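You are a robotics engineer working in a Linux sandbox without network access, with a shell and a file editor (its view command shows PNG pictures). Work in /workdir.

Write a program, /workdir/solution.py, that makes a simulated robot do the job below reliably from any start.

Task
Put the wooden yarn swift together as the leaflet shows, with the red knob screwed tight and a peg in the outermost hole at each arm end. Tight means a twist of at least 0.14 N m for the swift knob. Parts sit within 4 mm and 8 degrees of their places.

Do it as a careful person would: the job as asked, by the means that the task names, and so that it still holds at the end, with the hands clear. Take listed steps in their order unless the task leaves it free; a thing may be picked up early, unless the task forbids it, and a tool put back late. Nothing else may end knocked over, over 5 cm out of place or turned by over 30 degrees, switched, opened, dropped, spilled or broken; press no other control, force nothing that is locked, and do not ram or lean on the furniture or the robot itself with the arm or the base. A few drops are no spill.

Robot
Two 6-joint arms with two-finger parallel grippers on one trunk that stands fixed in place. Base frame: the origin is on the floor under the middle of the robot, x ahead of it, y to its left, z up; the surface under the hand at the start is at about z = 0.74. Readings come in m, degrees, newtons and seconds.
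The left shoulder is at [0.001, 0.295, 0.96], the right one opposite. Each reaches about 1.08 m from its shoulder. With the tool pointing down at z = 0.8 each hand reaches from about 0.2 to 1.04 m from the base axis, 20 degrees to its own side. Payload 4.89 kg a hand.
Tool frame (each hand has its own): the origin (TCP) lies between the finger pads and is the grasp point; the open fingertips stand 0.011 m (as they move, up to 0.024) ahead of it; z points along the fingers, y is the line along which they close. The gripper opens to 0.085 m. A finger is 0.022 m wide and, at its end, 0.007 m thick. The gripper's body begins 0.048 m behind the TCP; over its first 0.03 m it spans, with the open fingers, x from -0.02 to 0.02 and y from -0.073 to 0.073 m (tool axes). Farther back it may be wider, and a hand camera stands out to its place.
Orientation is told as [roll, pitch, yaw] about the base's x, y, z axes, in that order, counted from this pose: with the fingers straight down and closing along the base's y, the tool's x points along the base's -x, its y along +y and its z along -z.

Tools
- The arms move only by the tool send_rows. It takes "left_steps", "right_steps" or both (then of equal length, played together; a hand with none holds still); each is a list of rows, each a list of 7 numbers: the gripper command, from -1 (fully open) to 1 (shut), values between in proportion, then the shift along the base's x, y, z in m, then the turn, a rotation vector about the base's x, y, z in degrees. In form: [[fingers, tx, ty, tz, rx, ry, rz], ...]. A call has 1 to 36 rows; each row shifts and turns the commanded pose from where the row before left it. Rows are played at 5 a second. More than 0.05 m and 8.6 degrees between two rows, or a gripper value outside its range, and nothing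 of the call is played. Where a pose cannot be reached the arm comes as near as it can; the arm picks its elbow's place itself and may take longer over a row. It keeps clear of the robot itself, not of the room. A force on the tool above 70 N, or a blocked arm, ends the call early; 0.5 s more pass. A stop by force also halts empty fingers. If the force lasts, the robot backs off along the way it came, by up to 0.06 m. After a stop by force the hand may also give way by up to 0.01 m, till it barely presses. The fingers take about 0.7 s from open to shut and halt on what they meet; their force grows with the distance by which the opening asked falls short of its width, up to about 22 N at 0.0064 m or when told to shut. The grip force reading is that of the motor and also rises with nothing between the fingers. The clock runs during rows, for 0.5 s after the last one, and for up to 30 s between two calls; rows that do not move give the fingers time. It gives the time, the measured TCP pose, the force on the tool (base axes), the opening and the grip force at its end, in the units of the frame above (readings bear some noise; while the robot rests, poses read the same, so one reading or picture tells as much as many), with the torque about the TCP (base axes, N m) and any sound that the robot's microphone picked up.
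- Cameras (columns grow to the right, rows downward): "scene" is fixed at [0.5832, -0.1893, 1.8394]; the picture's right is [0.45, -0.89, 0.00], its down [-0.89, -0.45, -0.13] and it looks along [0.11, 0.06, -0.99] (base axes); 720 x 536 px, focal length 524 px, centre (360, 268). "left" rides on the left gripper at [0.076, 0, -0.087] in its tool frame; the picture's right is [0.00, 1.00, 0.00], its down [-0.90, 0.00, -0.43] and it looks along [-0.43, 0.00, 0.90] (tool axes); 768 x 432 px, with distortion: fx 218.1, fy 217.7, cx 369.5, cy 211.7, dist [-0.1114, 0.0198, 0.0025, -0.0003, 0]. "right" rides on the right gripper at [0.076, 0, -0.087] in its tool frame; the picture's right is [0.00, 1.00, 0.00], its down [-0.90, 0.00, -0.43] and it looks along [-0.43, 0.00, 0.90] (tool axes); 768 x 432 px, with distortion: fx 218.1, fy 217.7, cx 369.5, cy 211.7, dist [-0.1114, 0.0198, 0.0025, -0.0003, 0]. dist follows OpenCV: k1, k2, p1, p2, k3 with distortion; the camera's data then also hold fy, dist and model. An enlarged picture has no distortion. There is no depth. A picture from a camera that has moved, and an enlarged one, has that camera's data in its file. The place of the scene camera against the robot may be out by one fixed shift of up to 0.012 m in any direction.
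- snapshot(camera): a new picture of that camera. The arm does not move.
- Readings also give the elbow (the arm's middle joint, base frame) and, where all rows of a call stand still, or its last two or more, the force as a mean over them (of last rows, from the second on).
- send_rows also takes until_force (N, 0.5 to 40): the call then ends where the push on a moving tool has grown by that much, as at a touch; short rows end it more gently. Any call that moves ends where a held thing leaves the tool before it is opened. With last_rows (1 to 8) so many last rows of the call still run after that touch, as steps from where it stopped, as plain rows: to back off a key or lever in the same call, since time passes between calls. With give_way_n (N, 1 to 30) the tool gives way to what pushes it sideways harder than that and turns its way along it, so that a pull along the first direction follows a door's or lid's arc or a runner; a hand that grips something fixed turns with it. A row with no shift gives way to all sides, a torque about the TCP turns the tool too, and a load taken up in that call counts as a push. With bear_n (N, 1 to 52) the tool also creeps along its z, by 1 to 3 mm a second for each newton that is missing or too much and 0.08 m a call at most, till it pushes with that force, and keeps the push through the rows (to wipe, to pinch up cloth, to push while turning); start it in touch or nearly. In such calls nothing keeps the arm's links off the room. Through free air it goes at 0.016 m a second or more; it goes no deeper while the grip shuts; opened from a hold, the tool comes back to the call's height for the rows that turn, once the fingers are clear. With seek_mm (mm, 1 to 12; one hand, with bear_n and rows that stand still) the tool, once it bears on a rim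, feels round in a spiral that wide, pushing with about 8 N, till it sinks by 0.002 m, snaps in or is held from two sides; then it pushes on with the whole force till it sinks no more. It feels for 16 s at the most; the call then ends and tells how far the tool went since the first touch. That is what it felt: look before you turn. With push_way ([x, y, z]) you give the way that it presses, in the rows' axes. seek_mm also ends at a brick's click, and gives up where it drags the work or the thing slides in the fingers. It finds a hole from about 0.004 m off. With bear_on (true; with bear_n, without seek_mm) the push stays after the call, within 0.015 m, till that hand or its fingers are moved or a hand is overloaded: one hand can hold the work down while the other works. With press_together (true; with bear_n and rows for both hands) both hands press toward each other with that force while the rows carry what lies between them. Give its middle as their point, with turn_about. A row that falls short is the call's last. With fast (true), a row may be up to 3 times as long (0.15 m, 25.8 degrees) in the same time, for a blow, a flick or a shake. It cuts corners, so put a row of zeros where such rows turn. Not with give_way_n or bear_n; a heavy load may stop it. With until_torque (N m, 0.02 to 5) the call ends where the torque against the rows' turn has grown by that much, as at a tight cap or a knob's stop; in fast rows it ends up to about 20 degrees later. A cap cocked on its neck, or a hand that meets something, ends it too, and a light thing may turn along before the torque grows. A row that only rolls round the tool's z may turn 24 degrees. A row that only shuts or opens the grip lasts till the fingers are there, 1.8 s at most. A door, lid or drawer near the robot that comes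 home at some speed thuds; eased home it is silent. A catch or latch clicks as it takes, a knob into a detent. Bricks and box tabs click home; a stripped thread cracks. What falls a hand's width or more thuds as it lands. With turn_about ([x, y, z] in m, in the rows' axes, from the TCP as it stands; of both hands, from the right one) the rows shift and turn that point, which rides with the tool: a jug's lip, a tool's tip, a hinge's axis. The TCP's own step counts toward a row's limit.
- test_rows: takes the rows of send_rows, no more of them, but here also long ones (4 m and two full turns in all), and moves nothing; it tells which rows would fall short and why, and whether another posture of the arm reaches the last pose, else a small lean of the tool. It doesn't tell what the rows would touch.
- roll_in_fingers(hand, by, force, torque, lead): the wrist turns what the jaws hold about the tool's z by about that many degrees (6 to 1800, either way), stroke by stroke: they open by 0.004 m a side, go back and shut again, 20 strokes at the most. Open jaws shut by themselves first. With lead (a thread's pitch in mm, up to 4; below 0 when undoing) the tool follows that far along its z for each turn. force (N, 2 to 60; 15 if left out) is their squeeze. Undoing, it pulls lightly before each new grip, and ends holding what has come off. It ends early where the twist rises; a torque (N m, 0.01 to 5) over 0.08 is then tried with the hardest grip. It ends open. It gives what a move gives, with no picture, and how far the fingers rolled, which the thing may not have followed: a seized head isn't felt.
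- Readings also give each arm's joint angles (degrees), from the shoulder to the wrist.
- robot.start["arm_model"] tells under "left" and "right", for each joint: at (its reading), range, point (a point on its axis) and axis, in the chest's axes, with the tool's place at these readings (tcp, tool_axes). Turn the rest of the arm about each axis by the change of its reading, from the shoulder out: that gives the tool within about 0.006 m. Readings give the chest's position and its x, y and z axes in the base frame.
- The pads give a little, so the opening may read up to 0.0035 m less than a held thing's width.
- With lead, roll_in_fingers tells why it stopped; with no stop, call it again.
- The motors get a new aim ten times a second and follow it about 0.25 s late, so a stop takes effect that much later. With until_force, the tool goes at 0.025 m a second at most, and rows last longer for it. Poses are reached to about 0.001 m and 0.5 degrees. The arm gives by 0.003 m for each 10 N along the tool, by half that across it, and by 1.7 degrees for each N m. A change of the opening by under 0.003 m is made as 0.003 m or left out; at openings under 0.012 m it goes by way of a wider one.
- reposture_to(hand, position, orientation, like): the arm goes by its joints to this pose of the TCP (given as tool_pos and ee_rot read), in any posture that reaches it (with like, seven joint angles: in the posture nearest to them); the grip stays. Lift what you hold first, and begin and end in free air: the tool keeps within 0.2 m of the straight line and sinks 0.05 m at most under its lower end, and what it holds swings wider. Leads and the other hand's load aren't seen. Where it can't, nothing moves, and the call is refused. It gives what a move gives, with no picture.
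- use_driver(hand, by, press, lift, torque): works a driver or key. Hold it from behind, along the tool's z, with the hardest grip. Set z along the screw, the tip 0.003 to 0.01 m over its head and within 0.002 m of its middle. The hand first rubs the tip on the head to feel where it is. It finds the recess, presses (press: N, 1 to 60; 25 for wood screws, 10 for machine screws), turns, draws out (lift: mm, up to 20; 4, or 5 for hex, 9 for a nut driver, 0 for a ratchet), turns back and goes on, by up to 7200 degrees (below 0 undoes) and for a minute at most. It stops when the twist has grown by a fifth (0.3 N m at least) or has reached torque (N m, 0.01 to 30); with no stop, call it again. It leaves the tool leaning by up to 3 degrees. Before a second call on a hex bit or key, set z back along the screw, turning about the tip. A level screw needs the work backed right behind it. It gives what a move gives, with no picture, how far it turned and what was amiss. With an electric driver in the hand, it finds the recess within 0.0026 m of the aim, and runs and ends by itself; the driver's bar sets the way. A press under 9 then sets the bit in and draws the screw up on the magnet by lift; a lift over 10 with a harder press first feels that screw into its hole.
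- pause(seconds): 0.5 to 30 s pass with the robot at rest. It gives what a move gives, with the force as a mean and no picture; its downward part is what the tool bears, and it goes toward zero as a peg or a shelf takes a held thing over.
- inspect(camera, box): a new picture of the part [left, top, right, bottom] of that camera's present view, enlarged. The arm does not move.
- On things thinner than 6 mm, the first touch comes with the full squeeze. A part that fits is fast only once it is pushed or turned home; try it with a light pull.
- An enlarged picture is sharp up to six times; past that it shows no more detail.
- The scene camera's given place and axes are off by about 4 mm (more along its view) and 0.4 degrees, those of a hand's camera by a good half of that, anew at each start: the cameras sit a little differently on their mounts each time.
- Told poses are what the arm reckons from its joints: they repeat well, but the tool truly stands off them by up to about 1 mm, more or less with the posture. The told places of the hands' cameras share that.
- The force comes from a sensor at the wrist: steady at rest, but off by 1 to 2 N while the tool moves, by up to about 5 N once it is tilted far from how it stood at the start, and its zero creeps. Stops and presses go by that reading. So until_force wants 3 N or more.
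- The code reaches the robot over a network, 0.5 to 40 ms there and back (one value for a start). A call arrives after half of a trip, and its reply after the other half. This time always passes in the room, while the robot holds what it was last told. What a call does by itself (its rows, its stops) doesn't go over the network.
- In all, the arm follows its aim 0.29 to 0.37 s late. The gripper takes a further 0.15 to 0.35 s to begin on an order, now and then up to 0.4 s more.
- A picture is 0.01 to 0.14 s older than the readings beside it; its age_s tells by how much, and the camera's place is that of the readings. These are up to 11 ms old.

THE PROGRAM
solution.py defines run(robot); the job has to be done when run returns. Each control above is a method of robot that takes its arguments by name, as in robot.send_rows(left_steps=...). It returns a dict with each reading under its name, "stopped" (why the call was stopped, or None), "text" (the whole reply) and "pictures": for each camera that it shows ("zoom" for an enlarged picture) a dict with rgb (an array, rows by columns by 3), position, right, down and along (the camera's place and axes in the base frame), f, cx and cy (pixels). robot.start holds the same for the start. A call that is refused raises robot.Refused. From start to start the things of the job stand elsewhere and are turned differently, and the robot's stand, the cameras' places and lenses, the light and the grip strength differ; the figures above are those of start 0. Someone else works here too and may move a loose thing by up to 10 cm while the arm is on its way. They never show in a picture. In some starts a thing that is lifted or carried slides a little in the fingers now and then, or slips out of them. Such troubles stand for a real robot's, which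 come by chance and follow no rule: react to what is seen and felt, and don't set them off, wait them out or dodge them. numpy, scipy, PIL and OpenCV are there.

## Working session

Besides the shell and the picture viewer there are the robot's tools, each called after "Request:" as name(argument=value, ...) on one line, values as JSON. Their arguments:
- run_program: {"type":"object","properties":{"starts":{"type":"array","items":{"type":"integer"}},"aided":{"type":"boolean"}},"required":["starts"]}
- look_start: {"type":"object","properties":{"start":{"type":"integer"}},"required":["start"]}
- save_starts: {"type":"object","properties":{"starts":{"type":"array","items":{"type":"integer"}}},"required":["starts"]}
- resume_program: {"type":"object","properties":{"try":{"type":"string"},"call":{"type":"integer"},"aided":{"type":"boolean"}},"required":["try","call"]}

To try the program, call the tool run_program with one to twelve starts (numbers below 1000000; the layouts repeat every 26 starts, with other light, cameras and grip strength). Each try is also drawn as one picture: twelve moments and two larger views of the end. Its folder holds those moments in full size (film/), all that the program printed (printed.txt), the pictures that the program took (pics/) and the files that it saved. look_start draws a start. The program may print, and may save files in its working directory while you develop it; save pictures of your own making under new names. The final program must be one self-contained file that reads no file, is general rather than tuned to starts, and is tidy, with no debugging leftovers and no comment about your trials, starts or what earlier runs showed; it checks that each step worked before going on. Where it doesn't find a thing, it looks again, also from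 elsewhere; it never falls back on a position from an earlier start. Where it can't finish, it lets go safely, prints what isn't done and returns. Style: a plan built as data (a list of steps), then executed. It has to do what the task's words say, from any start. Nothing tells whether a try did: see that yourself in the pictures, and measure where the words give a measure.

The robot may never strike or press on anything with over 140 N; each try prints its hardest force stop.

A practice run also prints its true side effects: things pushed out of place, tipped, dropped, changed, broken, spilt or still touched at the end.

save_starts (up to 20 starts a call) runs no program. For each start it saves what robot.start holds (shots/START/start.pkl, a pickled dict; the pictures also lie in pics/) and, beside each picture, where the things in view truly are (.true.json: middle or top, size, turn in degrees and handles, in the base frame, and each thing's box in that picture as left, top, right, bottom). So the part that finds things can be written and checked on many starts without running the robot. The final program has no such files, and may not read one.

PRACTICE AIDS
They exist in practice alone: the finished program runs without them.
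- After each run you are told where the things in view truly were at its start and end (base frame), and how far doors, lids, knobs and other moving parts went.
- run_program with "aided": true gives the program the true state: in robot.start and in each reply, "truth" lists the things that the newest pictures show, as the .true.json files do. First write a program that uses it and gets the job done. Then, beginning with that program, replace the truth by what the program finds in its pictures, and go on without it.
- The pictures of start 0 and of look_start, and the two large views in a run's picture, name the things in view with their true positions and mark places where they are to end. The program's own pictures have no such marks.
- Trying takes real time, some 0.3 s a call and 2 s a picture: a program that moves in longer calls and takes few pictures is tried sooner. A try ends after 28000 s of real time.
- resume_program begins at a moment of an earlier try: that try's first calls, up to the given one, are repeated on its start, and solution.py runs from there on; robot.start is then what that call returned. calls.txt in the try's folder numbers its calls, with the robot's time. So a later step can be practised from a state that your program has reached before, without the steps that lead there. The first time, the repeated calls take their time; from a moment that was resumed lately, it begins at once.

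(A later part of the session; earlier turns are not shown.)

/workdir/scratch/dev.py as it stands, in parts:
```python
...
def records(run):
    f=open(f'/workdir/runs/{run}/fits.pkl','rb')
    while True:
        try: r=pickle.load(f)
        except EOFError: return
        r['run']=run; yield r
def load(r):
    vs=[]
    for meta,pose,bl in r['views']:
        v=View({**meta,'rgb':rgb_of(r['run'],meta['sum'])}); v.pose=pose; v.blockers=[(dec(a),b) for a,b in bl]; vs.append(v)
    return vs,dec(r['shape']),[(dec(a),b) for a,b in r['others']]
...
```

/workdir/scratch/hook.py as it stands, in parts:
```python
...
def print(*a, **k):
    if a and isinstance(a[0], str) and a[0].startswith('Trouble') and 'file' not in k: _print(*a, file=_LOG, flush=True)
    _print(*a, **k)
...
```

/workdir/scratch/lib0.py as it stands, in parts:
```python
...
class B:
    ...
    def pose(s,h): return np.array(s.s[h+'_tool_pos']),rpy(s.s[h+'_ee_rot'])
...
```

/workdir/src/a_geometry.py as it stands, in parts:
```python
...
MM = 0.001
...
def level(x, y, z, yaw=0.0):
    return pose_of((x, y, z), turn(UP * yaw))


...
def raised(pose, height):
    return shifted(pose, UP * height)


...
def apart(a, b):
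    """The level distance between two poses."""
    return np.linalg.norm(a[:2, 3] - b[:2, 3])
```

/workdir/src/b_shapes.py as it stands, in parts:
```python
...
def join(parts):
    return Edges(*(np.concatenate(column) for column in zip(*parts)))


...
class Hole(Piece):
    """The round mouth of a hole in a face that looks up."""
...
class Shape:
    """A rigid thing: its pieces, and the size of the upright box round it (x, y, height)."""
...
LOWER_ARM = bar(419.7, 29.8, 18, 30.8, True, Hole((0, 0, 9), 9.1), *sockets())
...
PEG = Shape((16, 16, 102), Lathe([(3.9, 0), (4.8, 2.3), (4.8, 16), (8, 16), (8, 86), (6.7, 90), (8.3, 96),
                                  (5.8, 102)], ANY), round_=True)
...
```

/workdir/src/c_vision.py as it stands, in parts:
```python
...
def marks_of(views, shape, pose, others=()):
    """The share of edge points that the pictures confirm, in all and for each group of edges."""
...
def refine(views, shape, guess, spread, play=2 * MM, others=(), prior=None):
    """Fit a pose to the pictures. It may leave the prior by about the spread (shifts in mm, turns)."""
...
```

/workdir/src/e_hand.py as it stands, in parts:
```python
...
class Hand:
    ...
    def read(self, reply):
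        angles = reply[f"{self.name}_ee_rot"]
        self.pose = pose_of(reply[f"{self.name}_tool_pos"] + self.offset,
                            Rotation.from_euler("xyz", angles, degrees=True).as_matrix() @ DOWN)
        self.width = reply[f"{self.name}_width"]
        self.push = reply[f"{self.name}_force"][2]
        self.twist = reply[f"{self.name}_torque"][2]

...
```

```bash
cd /workdir; cat src/e_hand.py; sed -n 1,175p src/f_bench.py
```

```text
# ---------------------------------------------------------------- the hands

DOWN = np.diag([-1.0, 1.0, -1.0])
WIDEST = 85 * MM


def tool_pose(position, yaw=0.0, lean=0.0):
    """The tool pointing down and leaning toward the yaw; its camera is on the side away from the yaw."""
    return pose_of(position, turn(UP * yaw) @ turn((0, -lean, 0)) @ DOWN)


class Hand:
    """One arm with its gripper and camera. It keeps track of the pose it was told and of what it holds."""

    def __init__(self, robot, name):
        self.robot, self.name = robot, name
        model = robot.start["arm_model"][name]
        points, axes = np.array(model["point"]), np.array(model["axis"])
        self.base = points[0] + robot.start["chest position"]
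        self.sideways = (points[5] - points[0]) @ axes[1]
        self.span = np.linalg.norm(np.cross(np.diff(points[[1, 3, 4]], axis=0), axes[1]), axis=1).sum()
        self.wrist = abs((points[6] - points[5]) @ axes[5])
        self.length = abs((model["tcp"] - points[5]) @ axes[6])
        self.offset = np.zeros(3)
        self.read(robot.start)
        self.aim, self.opening = self.pose, WIDEST
        self.lens = View(robot.start["pictures"][name])
        self.camera, self.mount = inverse(self.pose) @ self.lens.told, np.eye(4)
        self.held, self.hold, self.idle_push = None, None, 0.0

    def read(self, reply):
        angles = reply[f"{self.name}_ee_rot"]
        self.pose = pose_of(reply[f"{self.name}_tool_pos"] + self.offset,
                            Rotation.from_euler("xyz", angles, degrees=True).as_matrix() @ DOWN)
        self.width = reply[f"{self.name}_width"]
        self.push = reply[f"{self.name}_force"][2]
        self.twist = reply[f"{self.name}_torque"][2]

    def correct(self, mount, shift):
        """Take over how the camera sits on its mount and how far the arm's reckoning is out."""
        self.mount, self.offset = mount, self.offset + shift
        self.pose, self.aim = shifted(self.pose, shift), shifted(self.aim, shift)

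    def bones(self, pose):
        """For a tool pose: the arm's heading, the axis of the middle wrist joint, and where the forearm ends."""
        centre = pose[:3, 3] - self.length * pose[:3, 2] - self.base
        heading = bearing(centre) - np.degrees(np.arcsin(np.clip(self.sideways / np.hypot(*centre[:2]), -1, 1)))
        across = along(heading + 90)
        outward = unit(np.cross(pose[:3, 2], across))
        return heading, outward, centre - self.sideways * across - self.wrist * outward

    def posture(self, pose):
        """For a tool pose: the share of its span that the arm needs, its heading and the tool's spin from that."""
        heading, outward, joint = self.bones(pose)
        return np.linalg.norm(joint) / self.span, heading, bearing(-outward @ pose[:3, :2])

    def hulls(self, pose, opening):
        """Balls (x, y, z and radius) that cover the gripper, and balls that cover wrist and forearm."""
        gripper = gripper_hull(opening)
        gripper[:, :3] = apply(pose, gripper[:, :3])
        heading, _, joint = self.bones(pose)
        across = along(heading + 90)
        elbow = (joint + unit(np.cross(joint, across)) * np.sqrt(max(self.span ** 2 - joint @ joint, 0))) / 2
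        links = np.vstack([np.linspace(joint, joint + self.sideways * across, 4), np.linspace(joint, elbow, 9)])
        return gripper, np.insert(links + self.base, 3, 62 * MM, axis=1)

    def strain(self, pose):
        """How awkward a pose is for the arm; infinite where it is out of reach."""
        stretch, _, spin = self.posture(pose)
        if not 0.4 < stretch < 0.994 or abs(spin) > 170 or slant(pose) < 120:
            return np.inf
        return 3 * ramp(stretch, 0.95, 0.994) ** 2 + (spin / 170) ** 2

    def drawn_in(self, pose):
        """The pose, brought toward the arm's base as far as is needed to reach it."""
        while self.posture(pose)[0] > 0.996:
            pose = shifted(pose, along(self.posture(pose)[1]) * -MM)
        return pose

    def between(self, start, end, pace, turn_pace=8):
        """Poses on the way from one pose to another; the wrist never turns through its dead angle."""
        ends = []
        for pose in (start, end):
            _, heading, spin = self.posture(pose)
            lean = turn_between(turn(UP * (heading + spin)) @ DOWN, pose[:3, :3])
            ends.append(np.concatenate([pose[:3, 3], lean, [heading + spin]]))
        change = ends[1] - ends[0]
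        count = max(np.linalg.norm(change[:3]) / pace, (np.linalg.norm(change[3:6]) + abs(change[6])) / turn_pace, 1)
        return [pose_of(v[:3], turn(v[3:6]) @ turn(UP * v[6]) @ DOWN)
                for v in np.linspace(*ends, int(np.ceil(count)) + 1)[1:]]

    def play(self, poses, **options):
        """Send the rows that lead through the poses. Returns why the arm stopped early, if it did."""
        fingers = 1 - 2 * self.opening / WIDEST
        for first in range(0, len(poses), 36):
            path = [self.aim, *poses[first:first + 36]]
            rows = [[float(value) for value in (fingers, *(b - a)[:3, 3], *turn_between(a[:3, :3], b[:3, :3]))]
                    for a, b in zip(path, path[1:])]
            reply = self.robot.send_rows(**{f"{self.name}_steps": rows}, **options)
            self.read(reply)
            astray = np.linalg.norm((self.pose - path[-1])[:3, 3]) > 2.5 * MM
            self.aim = self.pose if reply["stopped"] or astray else path[-1]
            self.check_hold()
            if reply["stopped"]:
                return reply["stopped"]
        return None

    def check_hold(self):
        if self.held and self.width < self.held.shape.width_in(self.hold) - 7 * MM:
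            lost, self.held = self.held, None
            lost.pose = self.pose @ self.hold
            raise lost.doubt("slipped out of the fingers")

    def move(self, *targets, pace=40 * MM):
        """Go through free air and come to rest."""
        for way in (targets, targets[-1:]):
            stops = [self.aim, *way]
            path = [self.drawn_in(pose) for a, b in zip(stops, stops[1:]) for pose in self.between(a, b, pace)]
            stopped = self.play(path + path[-1:] * 2)
            if stopped:
                break
            if np.linalg.norm((self.pose - path[-1])[:3, 3]) < 2.5 * MM:
                return
        raise Trouble(f"the {self.name} hand did not get where it was sent ({stopped})")

    def sink(self, height, pace, force=4.0):
        """Go slowly straight down until the TCP is at a height, or to a touch. Returns whether there was one."""
        target = raised(self.aim, height - self.aim[2, 3])
        return self.play(self.between(self.aim, target, pace), until_force=force) is not None

    def press(self, poses, force, **options):
        """Go through some poses while pressing straight down."""
        return self.play(poses, bear_n=max(1.0, float(force + self.idle_push)), push_way=[0, 0, -1], **options)

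    def roll(self, angle):
        """Turn what stands between the fingers, stroke by stroke. Returns whether it began to resist."""
        reply = self.robot.roll_in_fingers(hand=self.name, by=angle, force=15, torque=0.07, lead=PITCH / MM)
        self.read(reply)
        self.aim, self.opening = self.pose, self.width
        return reply["stopped"] is not None

    def swing(self, axis, angle, step):
        """Poses that turn the tool clockwise about an upright line through a point."""
        centre = pose_of(axis)
        return [centre @ level(0, 0, 0, -yaw) @ inverse(centre) @ self.aim
                for yaw in np.linspace(0, angle, round(abs(angle) / step) + 1)]

    def settle(self, target, point=(0, 0, 0), play=0.4 * MM):
        """Put a point of the tool right where a pose has it. Coming from one side makes the joints' friction repeat."""
        aside = UP * 5 * MM + along(self.posture(target)[1] + 90) * 2.5 * MM
        for gain in (1, 1, 0.7, 0.5):
            self.aim = shifted(self.aim, gain * (apply(self.pose, point) - apply(self.aim, point)))
            self.play([shifted(target, aside * share) for share in (1, 1, 1, 0.5, 0, 0)])
            if np.linalg.norm((apply(self.pose, point) - apply(target, point))[:2]) < play:
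                break
        self.aim, self.idle_push = raised(self.aim, (self.pose - self.aim)[2, 3]), self.push

    def set_opening(self, opening):
        self.opening = min(opening, WIDEST)
        self.play([self.aim])

    def view(self, picture):
        view = View({**picture, "position": picture["position"] + self.offset}, self.mount)
        view.tool = view.told @ inverse(self.camera)
        view.blockers.append((gripper_shape(self.width), view.tool))
        return view

    def overview(self):
        return self.view(self.robot.snapshot(camera=self.name)["pictures"][self.name])

    def close_up(self, points):
        """An enlarged picture of the region round some points."""
        pixels = self.lens.project(points, self.pose @ self.camera @ self.mount)
        low, high = np.clip(pixels.min(0), 0, self.lens.size), np.clip(pixels.max(0), 0, self.lens.size)
        half = np.minimum(np.maximum((high - low) / 2 + 6, (64, 36)), self.lens.size / 2)
        middle = np.clip((low + high) / 2, half, self.lens.size - half)
        box = [int(round(value)) for value in (*(middle - half), *(middle + half))]
        return self.view(self.robot.inspect(camera=self.name, box=box)["pictures"]["zoom"])


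# ---------------------------------------------------------------- what is where

class Thing:
    """A part or a fixture. Once it is doubted, its pose only tells where it was last."""

    def __init__(self, name, shape, pose=None):
        self.name, self.shape, self.pose = name, shape, pose
        self.taken_from, self.seat = [], None
        self.seated, self.racked, self.doubted = False, False, False

    def doubt(self, what):
        """Have the thing looked for anew. Returns the trouble to raise."""
        self.seated, self.doubted = False, True
        return Trouble(f"the {self.name} {what}")

    def settle_at(self, pose):
        self.pose, self.seated, self.doubted = pose, True, False

    @property
    def known(self):
        return self.pose is not None and not self.doubted

    @property
    def flat(self):
        """Whether it lies on the table, the right way up."""
        return slant(self.pose) < 3 and abs(self.pose[2, 3] - TABLE) < 3 * MM

    @property
    def tumbled(self):
        return slant(self.pose) > (4 if self.shape is WASHER else 10 if self.shape.round else 45)


def twins(shape, pose):
    """The poses in which a thing looks the same as in this one and is gripped along a level line."""
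    poses = [pose @ level(0, 0, 0, yaw) for yaw in range(0, 360, 10 if shape.round else 180)]
    return [twin for twin in poses if abs(twin[2, 1]) < 0.15 or not shape.round]


def middle_of(shape, pose, margin=0.0):
    """Points round the part of a thing that a close-up has to show."""
    half = np.minimum(shape.size[:2] / 2, 0.11 if shape is RACK else 0.03) + margin
    return apply(pose, list(itertools.product((-half[0], half[0]), (-half[1], half[1]), (0, shape.height))))


class Bench:
    """The table, the things on it and the room between them."""

    def __init__(self):
        kit = [("rack", RACK), ("lower arm", LOWER_ARM), ("upper arm", UPPER_ARM), ("cross foot", CROSS_FOOT),
               ("pin foot", PIN_FOOT), ("knob", KNOB), ("spacer", SPACER), ("leaflet", LEAFLET)]
        self.things = [Thing(*entry) for entry in kit + [("washer", WASHER)] * 2 + [("peg", PEG)] * 4]
        self.map = None

    def one(self, shape):
        return next(thing for thing in self.things if thing.shape is shape)

    def besides(self, *left_out):
        """Shape and pose of each thing whose place is known, except these."""
        return [(thing.shape, thing.pose) for thing in self.things if thing.known and thing not in left_out]

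    def near(self, pose, *left_out):
        """The things that may show beside or in front of something at a pose."""
        return [(shape, place) for shape, place in self.besides(*left_out) if shape.distance(place, pose[:3, 3]) < 0.13]

    def shift(self, things, old, new):
        """Things that move as one went from an old pose to a new one."""
        for thing in things:
            thing.pose = new @ inverse(old) @ thing.pose

    def swift(self):
        return [thing for thing in self.things if thing.seated]

    def rotor(self):
        """The arms and the pegs in them."""
        return [thing for thing in self.swift() if thing.shape in (LOWER_ARM, UPPER_ARM, PEG)]

    def gap(self, balls, *left_out):
        """The least distance between some balls and the things."""
        middle = balls[:, :3].mean(0)
        extent = np.linalg.norm(balls[:, :3] - middle, axis=1).max() + 0.1
        return min([0.05] + [np.min(shape.distance(pose, balls[:, :3]) - balls[:, 3])
                             for shape, pose in self.besides(*left_out) if shape.distance(pose, middle) < extent])

    def room(self, hand, tool, opening, *left_out):
        """How near an arm and its gripper come to anything. The fingertips may go right down to the table."""
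        gripper, links = hand.hulls(tool, opening)
        balls = np.vstack([gripper, links])
        above = balls[:, 2] - balls[:, 3] - TABLE
        if above.min() <= 0:
            return 0.0
        return min(self.gap(gripper, *left_out), self.gap(links, *left_out), above[balls[:, 3] > 0].min() - 5 * MM)

    def room_for(self, thing, pose):
        """How near a carried thing comes to anything else."""
        points = apply(pose, thing.shape.hull())
        return min(self.gap(np.pad(points, ((0, 0), (0, 1))), thing), points[:, 2].min() - TABLE)


# ---------------------------------------------------------------- ways to grip

HOVER = 45 * MM
DRAWN_BACK = pose_of((0, 0, -70 * MM))

# The tool's pose in the thing's axes, the opening of the fingers on it, and how awkward that is.
Grip = namedtuple("Grip", "tool width cost")

# The height at which the pads meet a thing, how far the fingertips reach below that, and the least height of the tips.
PADS = {SPACER: (14, 9, 3), KNOB: (15, 8, 3), WASHER: (1.5, 3, -4), PEG: (74, 23.5, 0)}

# How far the tool may lean either way in a grip that puts a round thing on the swift.
LEANS = {SPACER: (-35, 35), KNOB: (0, 0), WASHER: (-10, 10), PEG: (0, 35)}


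def pitched_grip(shape, lean, pads, offset=0.0):
    """A grip across the thing's y, with the tool leaning about the line along which the fingers close."""
    height, depth, lowest = np.array(pads) * MM
    slope = np.radians(abs(lean))
    depth = min(depth, (height - lowest - 11 * MM * np.sin(slope)) / np.cos(slope))
    tool = nudge(tool_pose((offset, 0, height), 0, lean), (0, 0, depth - reach_of_fingers(shape.size[1]), 0, 0, 0))
    return Grip(tool, shape.size[1], abs(lean) / 12)


def tumbled_grips(shape, pose):
    """Grips on a round thing that lies tilted, on its side or on its head: across it, or else on its two ends."""
    height, depth = PADS[shape][0], -1.5 if shape is WASHER else 6
    heights = (70, 50, 30, 85) if shape is PEG else [height]
    for at, way, lean in itertools.product(heights, (0, 180), (0, 20, -20, 35, -35, -45, -55)):
        point = apply(pose, UP * at * MM)
        grip = pitched_grip(shape, lean, ((point[2] - TABLE) / MM, depth, 0.8))
        if at > 60 or shape is not PEG or lean == 0:
            yield grip._replace(tool=inverse(pose) @ level(*point[:2], TABLE, yaw_of(pose) + way) @ grip.tool,
                                cost=grip.cost + abs(at - height) / 15)
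    if shape in (SPACER, KNOB) and abs(slant(pose) - 90) < 10:
        middle = apply(pose, shape.middle)
        grip = pitched_grip(Shape(shape.size[[0, 2, 1]] / MM), 0, (0, 4, -10))
        for way in (90, 270):
            yield grip._replace(tool=inverse(pose) @ level(*middle, yaw_of(pose) + way) @ grip.tool, cost=4)


def bar_grips(shape, ways):
    """Grips on an upright bar, each so far from its middle and with so much lean."""
    pads = (shape.height / MM / 2 + 2, shape.height / MM / 2 - 2, 3)
    return [pitched_grip(shape, lean, pads, offset * MM) for offset, lean in ways]


def rolled_grips(shape, quarters):
    """A grip from above on either half of a bar that lies rolled by so many quarter turns; the camera is outermost."""
    box = Shape((shape.size[[0, 2, 1]] if quarters % 2 else shape.size) / MM)
    frame, (grip,) = box.posed(shape.middle, turn((-90 * quarters, 0, 0))), bar_grips(box, [(-38, 0)])
    return [grip._replace(tool=frame @ level(0, 0, 0, yaw) @ grip.tool) for yaw in (0, 180)]


def grips_of(thing, loose):
    """The grips with which a thing can be put on the swift or, if loose, merely be moved."""
    shape = thing.shape
    if thing.tumbled and shape is WASHER and apply(thing.pose, shape.hull())[:, 2].min() < TABLE + 10 * MM:
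        return []
    if thing.tumbled:
        return list(tumbled_grips(shape, thing.pose)) if shape.round else rolled_grips(shape, quarters_of(thing.pose))
    if shape is WASHER and not thing.racked:
        return [pitched_grip(shape, 0, (1.5, -1.5, 0))]
    if shape.round:
        least, most = LEANS[shape] if not loose or shape in (WASHER, PEG) else (-55, 35)
        return [pitched_grip(shape, lean, PADS[shape]) for lean in (0, 10, -10, 18, -18, 26, -26, 35, -35, -45, -55)
                if least <= lean <= most]
    return bar_grips(shape, [(35, 0), (35, 12), (35, -12)] + [(-38, 0), (-38, 15), (-38, 28), (38, -28)] * loose)


def presses_on(shape):
    """Ways to set both fingertips on top of a bar, so as to slide it."""
    opening = 60 * MM
    for lean, twist in itertools.product((0, 18, 32, -32, -45, -55), (0, 12, -12)):
        tool = tool_pose((0, 0, 0), 90 + twist, lean)
```

```bash
cd /workdir; ls runs/073_start92 | head; cat runs/073_start92/printed.txt; sed -n 368,412p runs/073_start92/calls.txt | cut -c1-260; cat scratch/t52.py; cat scratch/p.py; ls runs | tail -60 | tr '\n' ' '
```

```text
calls.txt
film
film.png
pics
printed.txt
solution.py
Trouble: the lower arm slipped out of the fingers
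Trouble: the swift is not where it was
Trouble: the end of the arm is not where it was
Trouble: the peg slipped out of the fingers
Trouble: the end of the arm is not where it was
Trouble: the peg slipped out of the fingers
The swift is together.
368 1007.4 s send_rows
369 1011.3 s send_rows
370 1011.3 s snapshot
371 1011.4 s snapshot
372 1014.9 s inspect
373 1019.5 s send_rows
374 1022.3 s send_rows
375 1022.3 s inspect
376 1024.9 s send_rows
377 1024.9 s inspect
378 1027.4 s send_rows
379 1027.4 s inspect
380 1038.1 s send_rows
381 1042.1 s send_rows
382 1042.1 s inspect
383 1045.2 s send_rows
384 1047.1 s send_rows
385 1049.8 s send_rows
386 1052.0 s send_rows
387 1054.5 s send_rows
388 1055.8 s send_rows
389 1057.9 s send_rows
390 1057.9 s inspect
391 1063.1 s send_rows
392 1063.1 s inspect
393 1065.0 s send_rows
394 1067.8 s send_rows
395 1069.3 s send_rows
396 1071.2 s send_rows
397 1074.8 s send_rows
398 1074.8 s inspect
399 1074.8 s inspect
400 1078.2 s send_rows
401 1080.1 s send_rows
402 1082.0 s send_rows
403 1084.0 s send_rows
404 1088.9 s send_rows
405 1091.0 s send_rows
406 1099.0 s send_rows
407 1107.0 s send_rows
408 1111.5 s send_rows
409 1113.0 s send_rows
410 1114.3 s send_rows
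411 1116.4 s send_rows
412 1116.5 s inspect
# mouth marks in sight_hole views: empty (line_up) against filled (confirm)
exec(open('/workdir/scratch/dev.py').read())
MOUTH=Shape((11,11,0),Hole((0,0,0),10.7),round_=True)
for run in sys.argv[1:]:
    R=list(records(run)); out=[]
    for i,r in enumerate(R):
        if r['caller']!='sight_hole': continue
        if i+1<len(R) and R[i+1]['caller']=='sight_hole': continue
        j=i
        while R[j-1]['caller']=='sight_hole': j-=1
        r=max(R[j:i+1],key=lambda r:r['fit'][1])
        filled=i+1<len(R) and R[i+1]['shape']=='PEG' and R[i+1]['caller'] in('confirm','<genexpr>')
        vs,sh,ot=load(r); mouth=r['fit'][0]@level(0,0,0.018)
        ot=[(a,b) for a,b in ot if not(a is PEG and apart(b,mouth)<0.008 and b[2,3]<mouth[2,3])]
        f=marks_of(vs,MOUTH,mouth,ot)
        out.append(f"{'F' if filled else 'e'}{f.score:.2f}{'' if f.marks else '?'}"+(f"/{max(x['fit'][2].get('body',0) for x in R[i+1:i+4]):.2f}" if filled else ''))
    print(run,' '.join(out),flush=True)
import sys,glob,numpy as np
from PIL import Image,ImageDraw
run,cols,size=sys.argv[1],int(sys.argv[2]),int(sys.argv[3]); ims=[]
for n in sys.argv[4:]:
    f=glob.glob(f'/workdir/runs/{run}/pics/{int(n):03d}_*.png')[0]
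    im=Image.open(f).convert('RGB'); s=size/max(im.size); im=im.resize((int(im.width*s),int(im.height*s)),Image.LANCZOS)
    ImageDraw.Draw(im).text((4,4),n,fill=(0,255,0)); ims.append(im)
h=max(i.height for i in ims); W=Image.new('RGB',(size*cols,h*((len(ims)+cols-1)//cols)))
for k,i in enumerate(ims): W.paste(i,(k%cols*size,k//cols*h))
W.save('/workdir/scratch/a.png')
057_start56 057_start57 057_start58 057_start59 057_start60 057_start61 057_start62 058_start56 059_start56 060_start63 060_start64 060_start65 060_start66 060_start67 060_start68 060_start69 060_start70 060_start71 060_start72 060_start73 060_start74 061_start74 062_start75 062_start76 062_start77 062_start78 062_start79 062_start80 062_start81 062_start82 062_start83 062_start84 062_start85 062_start86 063_start77 063_start80 063_start81 063_start83 064_start83 065_start83 066_start83 067_start83 068_start83 069_start83 070_start83 071_start81 072_start74 073_start87 073_start88 073_start89 073_start90 073_start91 073_start92 073_start93 073_start94 073_start95 073_start96 073_start97 073_start98 x56 
```

```bash
cd /workdir; ls runs/073_start92/pics | grep png | tail -60 | tr '\n' ' '; python scratch/p.py 073_start92 4 480 375 377 379 382 385 387 390 392 398 399 400 409 2>&1 | tail -1
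```

```text
287_zoom.png 293_zoom.png 294_zoom.png 306_zoom.png 325_zoom.png 333_left.png 334_right.png 335_zoom.png 338_zoom.png 350_zoom.png 353_zoom.png 361_zoom.png 362_zoom.png 375_zoom.png 378_zoom.png 385_zoom.png 386_zoom.png 400_zoom.png 402_zoom.png 409_zoom.png 410_zoom.png 421_left.png 422_right.png 423_zoom.png 426_zoom.png 428_zoom.png 430_zoom.png 434_zoom.png 442_zoom.png 444_zoom.png 450_zoom.png 451_zoom.png 465_zoom.png 473_left.png 474_right.png 475_zoom.png 478_zoom.png 480_zoom.png 482_zoom.png 486_zoom.png 488_zoom.png 490_zoom.png 492_zoom.png 498_zoom.png 499_zoom.png 512_zoom.png 515_zoom.png 528_left.png 529_right.png 530_zoom.png 533_zoom.png 536_zoom.png 538_zoom.png 540_zoom.png 546_zoom.png 552_zoom.png 554_zoom.png 562_zoom.png 563_zoom.png 585_zoom.png IndexError: list index out of range
```

```bash
cd /workdir; python scratch/p.py 073_start92 4 480 375 378 385 386 400 402 409 410 421 422 423 450 451 465 473 474 2>&1 | tail -1
```

```text
(no output)
```

View /workdir/scratch/a.png

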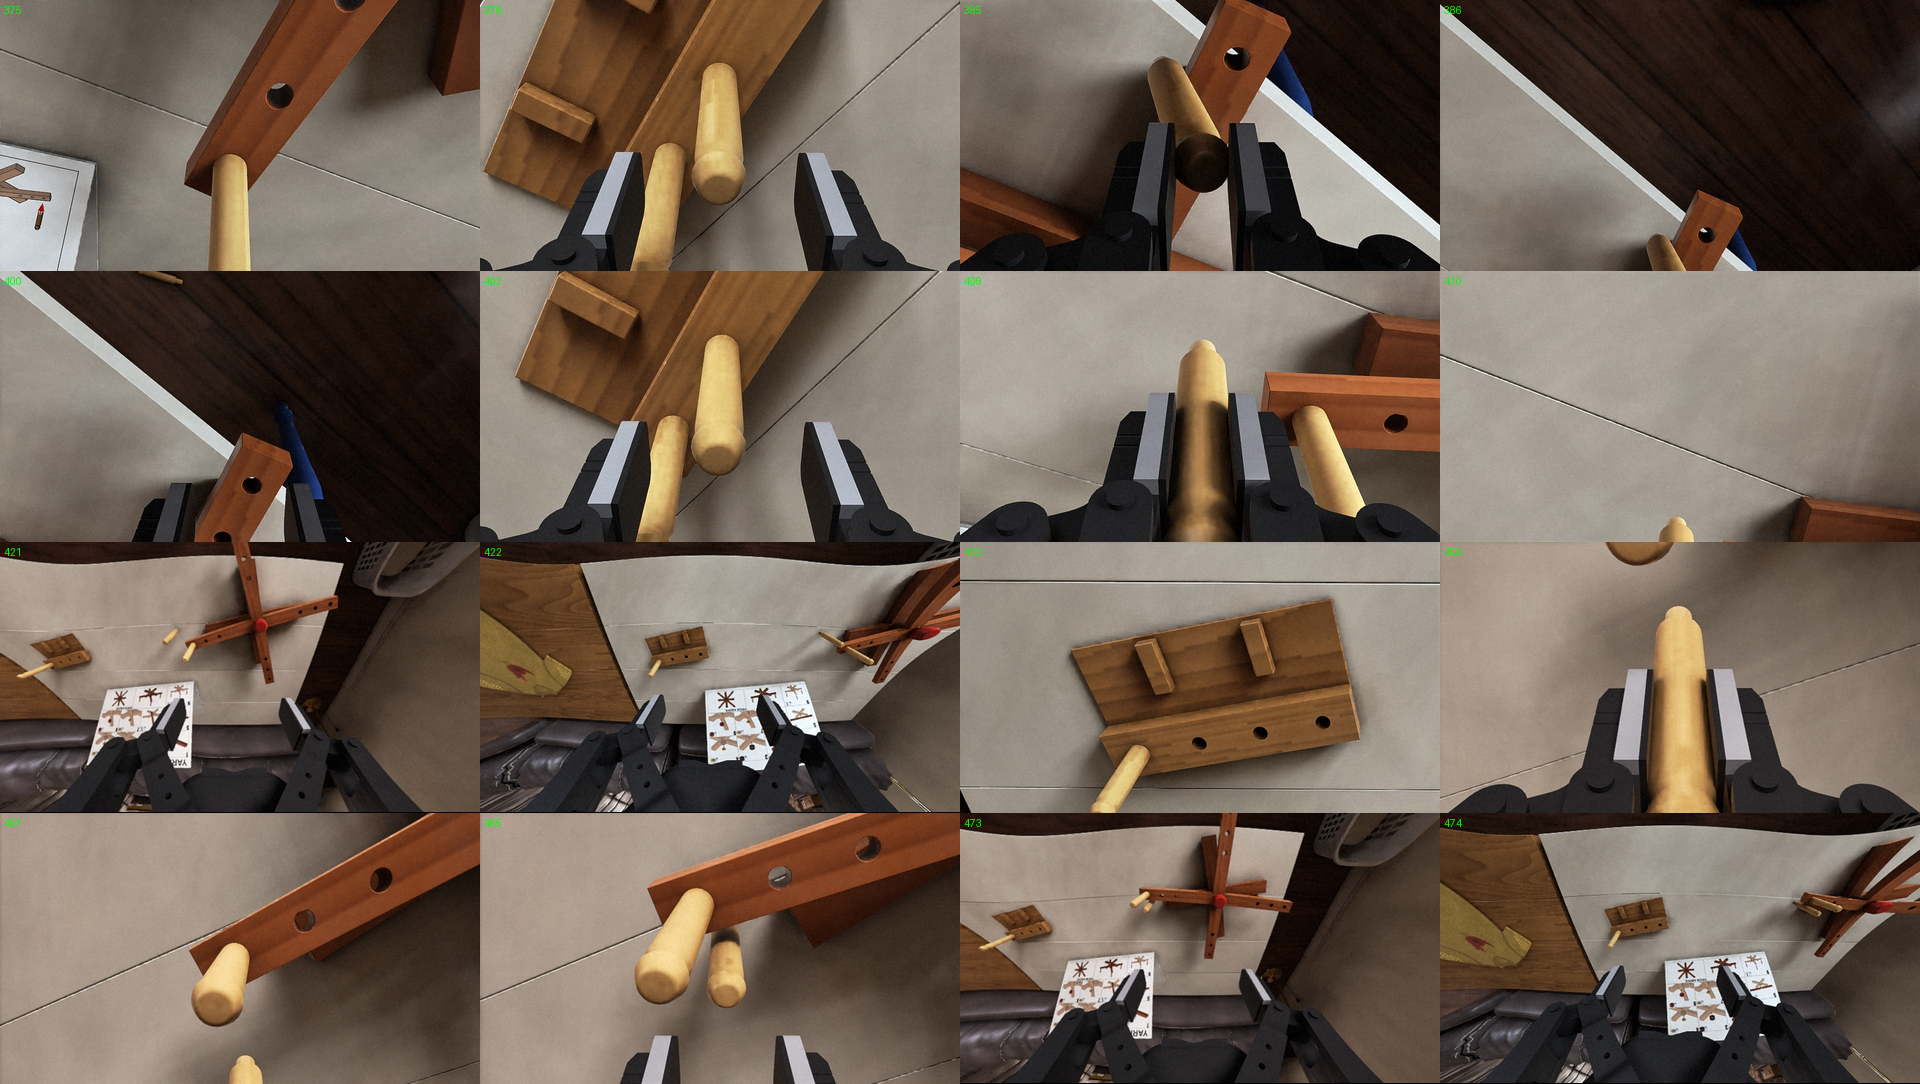

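```bash
cd /workdir; cat > scratch/t53.py <<'E'
# per sight_hole picture: mouth marks and best peg fit, for empty and filled holes
exec(open('/workdir/scratch/dev.py').read())
MOUTH=Shape((11,11,0),Hole((0,0,0),10.7),round_=True)
for run in sys.argv[1:]:
    R=list(records(run)); out=[]; G={}
    for i,r in enumerate(R):
        if r['caller']=='sight_hole': G.setdefault(r['views'][0][0]['sum'],[]).append(i)
    for s,idx in G.items():
        r=max((R[i] for i in idx),key=lambda r:r['fit'][1]); i=idx[-1]
        filled=i+1<len(R) and R[i+1]['shape']=='PEG' and R[i+1]['views'][0][0]['sum']==s
        vs,sh,ot=load(r); mouth=r['fit'][0]@level(0,0,0.018)
        ot=[(a,b) for a,b in ot if not(a is PEG and apart(b,mouth)<0.008 and b[2,3]<mouth[2,3])]
        f=marks_of(vs,MOUTH,mouth,ot)
        place=raised(mouth,-0.016); arm=[(LOWER_ARM,r['fit'][0]@level(-0.19*np.sign(sh.pieces[0].pose[0,3]*-1),0,0))]
        arm=[(LOWER_ARM,r['fit'][0]@sh.pieces[0].pose)]
        p=max((refine(vs,PEG,raised(place,l),(0.4,0.4,5,3,3,0),3*MM,ot+arm,place) for l in (0,5*MM,10*MM)),key=lambda f:f.score)
        out.append(f"{'F' if filled else 'e'}{f.score:.2f}{'' if f.marks else '?'}/{p.score:.2f}")
    print(run,' '.join(out),flush=True)
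E
time (python scratch/t53.py 060_start6{3,4,5,6,7,8} > scratch/o1.txt & python scratch/t53.py 060_start69 060_start7{0,1,2,3,4} > scratch/o2.txt; wait); cat scratch/o1.txt scratch/o2.txt
```

```text
060_start63 e1.00/0.42 F0.03/0.99 e1.00/0.17 F0.03/0.96 e1.00/0.14 F0.00/0.97 e1.00/0.15 F0.00/0.98
060_start64 e0.83/0.34 F0.00/1.00 e1.00/0.19 F0.04/0.97 e0.96/0.10 F0.02/0.93 e0.79/0.45 F0.01/1.00
060_start65 e1.00/0.42 F0.00/0.99 e1.00/0.17 F0.01/0.97 e0.96/0.10 F0.01/0.95 e1.00/0.09 F0.08/0.98
060_start66 e0.88/0.51 F0.03/1.00 e0.88/0.42 F0.09/0.97 e0.83/0.25 F0.18/0.99 e1.00/0.30 F0.01/0.97
060_start67 e0.83/0.57 F0.00/1.00 e1.00/0.12 F0.03/0.98 e0.71/0.41 F0.00/1.00 e0.96/0.18 F0.00/0.96
060_start68 e0.92/0.10 F0.04/0.97 e1.00/0.11 F0.01/0.96 e0.83/0.45 F0.00/0.98 e1.00/0.16 F0.04/0.95
060_start69 e0.88/0.45 F0.04/0.98 e1.00/0.13 F0.05/0.98 e0.83/0.40 F0.02/0.96 e1.00/0.18 F0.02/0.95
060_start70 e0.96/0.31 F0.00/0.96 e1.00/0.18 F0.05/0.98 e0.96/0.44 F0.00/0.99 e1.00/0.11 F0.01/0.96
060_start71 e0.75/0.48 F0.00/1.00 e1.00/0.14 F0.00/0.96 e0.71/0.08 F0.11/0.97 e0.92/0.12 F0.00/0.95
060_start72 e0.71/0.40 F0.01/0.98 e1.00/0.22 F0.02/0.99 e0.62/0.35 F0.01/1.00 e1.00/0.09 F0.00/0.97
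060_start73 e0.94/0.49 F0.02/0.96 e1.00/0.32 F0.13/0.97 e0.96/0.49 F0.14/1.00 e1.00/0.30 F0.00/0.96
060_start74 e0.79/0.46 F0.01/0.98 e1.00/0.21 F0.01/0.96 e1.00/0.12 F0.03/0.98 e1.00/0.09 F0.03/0.96
real	0m15.869s
user	0m30.353s
sys	0m0.405s
```

```bash
cd /workdir; sed -n 175,349p src/f_bench.py; grep -n "room_for" src/*.py; cat scratch/ed.py
```

```text
        tool = tool_pose((0, 0, 0), 90 + twist, lean)
        corner = apply(tool, (np.sign(lean) * 11 * MM, 0, reach_of_fingers(opening) + MM))
        yield Grip(shifted(tool, UP * shape.height - corner), opening, abs(lean) / 20 + abs(twist) / 12)


def hooks_on(washer):
    """Ways to move a washer along x with shut fingertips, each with whether they have to bear down.

    They go behind its rim or with a corner into its hole or, if it stands on its edge, on top of it.
    """
    tips = [(x * MM, y * MM, reach_of_fingers(0) + 2 * MM) for x in (-11, 11) for y in (-7, 7)]
    ways = [(0, yaw, (0, 0, 16)) for yaw in range(0, 360, 45)]
    if slant(washer.pose) < 45:
        ways = [(0, yaw, (-25, 0, 1.5)) for yaw in (90, 270)] + [(30, yaw, (0, 0, 1.5)) for yaw in range(45, 360, 90)]
    for lean, yaw, spot in ways:
        tool = pose_of(rotation=turn((0, lean, 0))) @ tool_pose((0, 0, 0), yaw)
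        corners = apply(tool, tips)
        lowest = corners[corners[:, 2] < corners[:, 2].min() + MM].mean(0)
        yield Grip(shifted(tool, np.array(spot) * MM - lowest), 0.0, 0), spot[0] == 0


Stance = namedtuple("Stance", "cost pose opening")


def best_stance(bench, hand, thing, poses, tool, width, lift=HOVER):
    """Of several poses for a thing, the one where the hand has most reach and room, and the opening to use."""
    strains = [hand.strain(pose @ tool) + hand.strain(raised(pose @ tool, lift)) for pose in poses]
    best = Stance(np.inf, None, None)
    for index in np.argsort(strains):
        if strains[index] >= best.cost:
            break
        low = poses[index] @ tool
        for margin in np.array([7, 4.5, 2.5]) * MM:
            opening = width + 2 * margin
            room = min(bench.room(hand, raised(low, height), gap, thing)
                       for height, gap in ((1.4 * MM, width), (0, opening), (0.02, opening), (0.045, opening)))
            cost = strains[index] + 6 * ramp(min(room, margin), 7 * MM, 0) ** 2 + ramp(room, 15 * MM, 0)
            if room > 1.5 * MM and cost < best.cost:
                best = Stance(cost, poses[index], opening)
            if room > margin:
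                break
    return best


def meeting_pose(shape, tools):
    """Where in the air two hands can best grip a bar at once, given each one's tool pose in the bar's axes."""
    def cost(pose):
        first, second = (np.vstack(hand.hulls(pose @ tool, WIDEST)) for hand, tool in tools.items())
        gap = np.min(np.linalg.norm(first[:, None, :3] - second[:, :3], axis=-1) - first[:, 3:] - second[:, 3])
        strain = sum(hand.strain(pose @ tool) + hand.strain(pose @ tool @ DRAWN_BACK) for hand, tool in tools.items())
        return strain - 15 * pose[0, 3] + 100 * (gap < 25 * MM)

    ahead, up = np.array([1, 0, 0]), unit(sum(tool[:3, 2] for tool in tools.values()) * (0, -1, -1))
    rotation = np.stack([ahead, np.cross(up, ahead), up])
    return min((shape.posed((x, 0, TABLE + 0.21), turn(UP * yaw) @ rotation)
                for x in (0.7, 0.65, 0.6, 0.55) for yaw in range(0, 360, 15)), key=cost)


# ---------------------------------------------------------------- where to build

# How many of the bars are on the swift by the time that a part is picked up; for other things, all of them.
BARS_BEFORE = {PIN_FOOT: 0, CROSS_FOOT: 1, SPACER: 2, LOWER_ARM: 2, UPPER_ARM: 3}


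def footprint_gap(shape, pose, points):
    """The distance, seen from above, from points to a thing."""
    if shape.round:
        return np.linalg.norm(points[..., :2] - apply(pose, shape.middle)[:2], axis=-1) - shape.size[0] / 2
    local = (points[..., :2] - pose[:2, 3]) @ pose[:2, :2]
    if shape is LEAFLET:
        local = local - (LEAFLET.size[0] / 2, 0)
    return np.linalg.norm(np.maximum(np.abs(local) - shape.size[:2] / 2, 0), axis=-1)


def spine(shape, places, yaw=0.0):
    """For places (x, y, yaw), points along the middle line of a thing that lies there."""
    half = (shape.size[0] - shape.size[1]) / 2 + 6 * MM * (not shape.round)
    angles = np.radians(places[:, 2] + yaw)
    steps = np.linspace(-half, half, 1 + int(half / 0.012))
    return places[:, None, :2] + steps[:, None] * np.stack([np.cos(angles), np.sin(angles)], 1)[:, None]


def overreach(hand, points, reach):
    """How much farther than so far from the arm's base some points lie."""
    return np.linalg.norm(points[..., :2] - hand.base[:2], axis=-1) - reach


def places_on(bench, step, yaws):
    front, right, left = bench.map.top
    return np.array(list(itertools.product(np.arange(front, front + 0.42, step), np.arange(right, left, step), yaws)))


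def choose_site(bench, hands):
    """The best spots to build on, each with the loose things that would be in the way there."""
    foot, rack = bench.one(PIN_FOOT), bench.one(RACK)
    places = np.vstack([[*foot.pose[:2, 3], yaw_of(foot.pose)], places_on(bench, 0.01, np.arange(0, 180, 7.5))])
    far = np.max([overreach(hand, places, 0.85) for hand in hands], 0)
    moved = (np.arange(len(places)) > 0)[far < 0.035]
    places, far = places[far < 0.035], far[far < 0.035]
    bars = [(shape, spine(shape, places, yaw)) for shape, yaw in YAWS.items()]
    pegger = min(hands, key=lambda hand: overreach(hand, rack.pose[:3, 3], 0))
    farthest = np.max([overreach(pegger, points, 0.90).max(1) for _, points in bars[2:]], 0)
    inside = np.min([bench.map.inside(points).min(1) - shape.size[1] / 2 for shape, points in bars[:2]], 0)
    costs = 1.0 * moved + 2 * ramp(far, 0, 0.035) ** 2 + 3 * ramp(farthest, 0, 0.13) + 2 * ramp(inside, 0.05, 0.01) ** 2
    costs += ramp(np.min([bench.map.inside(points).min(1) for _, points in bars[2:]], 0), 0.04, -0.04)
    costs[(farthest > 0.13) | (inside < 0.008)] = np.inf
    blocked = {}
    for thing in (thing for thing in bench.things if thing is not foot and not thing.racked):
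        gap = np.min([footprint_gap(thing.shape, thing.pose, points).min(1) - shape.size[1] / 2
                      for shape, points in bars[:BARS_BEFORE.get(thing.shape)]], 0)
        least = 0.03 if thing.shape in (RACK, LEAFLET) else 0.018
        crowding = 1.5 * ramp(gap, least + 0.035, least) ** 2
        blocked[thing] = gap < least
        costs += np.where(blocked[thing], np.inf if thing.shape in (RACK, LEAFLET) else 4 - thing.shape.round, crowding)
    return [(level(*places[i, :2], TABLE, places[i, 2]), [thing for thing in blocked if blocked[thing][i]])
            for i in np.argsort(costs)[:400:10] if np.isfinite(costs[i])]


def outline_at(site, thing):
    """The bars of the swift that a loose thing has to keep out of the way of."""
    bars = list(YAWS.items())[:BARS_BEFORE.get(thing.shape)]
    return [] if site is None else [(shape, site @ level(0, 0, 0, yaw)) for shape, yaw in bars]


def free_spots(bench, hands, thing, kept_free):
    """Places to put a thing down, away from other things and from what is kept free, the handiest first."""
    shape = thing.shape
    places = places_on(bench, 0.015, [0] if shape.round else np.arange(0, 180, 10))
    places = places[np.min([overreach(hand, places, 0.86) for hand in hands], 0) < 0]
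    points, half = spine(shape, places), shape.size[1:].max() / 2 if shape.round else shape.size[1] / 2
    gap = np.min([footprint_gap(*other, points).min(1) for other in bench.besides(thing) + kept_free], 0) - half
    inside = bench.map.inside(points).min(1) - half
    costs = 3 * ramp(gap, 0.06, 0.02) ** 2 + 2 * ramp(inside, 0.06, 0.01) ** 2 \
        + 3 * np.linalg.norm(places[:, :2] - thing.pose[:2, 3], axis=1)
    costs[(gap < 0.02) | (inside < 0.01)] = np.inf
    return [level(*places[i, :2], TABLE, places[i, 2]) for i in np.argsort(costs)[:60:6] if np.isfinite(costs[i])]


def slides_of(bench, hands, thing):
    """Straight shifts that bring a far bar near, the best first, each with the things that lie in its way."""
    shape, found = thing.shape, []
    for way, length in itertools.product(range(100, 270, 10), np.arange(0.02, 0.25, 0.01)):
        places = np.array([[*(thing.pose[:3, 3] + along(way) * step)[:2], yaw_of(thing.pose)]
                           for step in np.arange(0.01, length + MM, 0.01)])
        far = min(overreach(hand, places[-1], 0.89) for hand in hands)
        if far < 0.025:
            gaps = {other: footprint_gap(other.shape, other.pose, spine(shape, places)).min() - shape.size[1] / 2
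                    for other in bench.things if other.known and other is not thing and not other.racked}
            blockers = [other for other, gap in gaps.items() if gap < 8 * MM]
            if not any(other.seated or other.shape in (RACK, LEAFLET) for other in blockers):
                crowding = sum(ramp(gap, 0.03, 8 * MM) for gap in gaps.values())
                cost = 10 * length + ramp(far, 0, 0.025) + crowding + 2 * len(blockers)
                found.append((cost, along(way) * length, blockers))
    return [entry[1:] for entry in sorted(found, key=lambda entry: entry[0])]


def drags_of(bench, washer):
    """Straight shifts that take a washer out to the open table without running it into anything, the best first.

    One that stands on its edge is to be tipped over rather than rolled.
    """
    def gap_at(point):
        return min(bench.map.inside(point), *(footprint_gap(*other, point) for other in bench.besides(washer)))

    middle, found = apply(washer.pose, WASHER.middle), []
    lift = UP * (2 if gap_at(middle) > 0 else 6) * MM
    for way in map(along, range(0, 360, 15)):
        for length in np.arange(0.01, 0.11, 0.01):
            if bench.room_for(washer, shifted(washer.pose, way * length + lift)) <= 0:
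                break
            gap = gap_at(middle + way * length)
            if gap > 20 * MM and length > 25 * MM:
                cost = 10 * length + ramp(gap, 40 * MM, 20 * MM) - abs(way @ washer.pose[:3, 2]) ** 2
                found.append((cost, way * length))
    return [shift for _, shift in sorted(found, key=lambda entry: entry[0])[:30]]
src/f_bench.py:95:    def room_for(self, thing, pose):
src/f_bench.py:343:            if bench.room_for(washer, shifted(washer.pose, way * length + lift)) <= 0:
src/g_looking.py:39:            rooms += [self.bench.room_for(hand.held, pose @ hand.hold) for pose in path]
def sub(f,*pairs):
    s=open('/workdir/src/'+f).read()
    for a,b in pairs:
        assert a in s,(f,a)
        s=s.replace(a,b)
    open('/workdir/src/'+f,'w').write(s)
def cut(f,start,end,new):
    s=open('/workdir/src/'+f).read()
    a=s.index(start); b=s.index(end,a+1) if end else len(s)
    open('/workdir/src/'+f,'w').write(s[:a]+new+s[b:])
```

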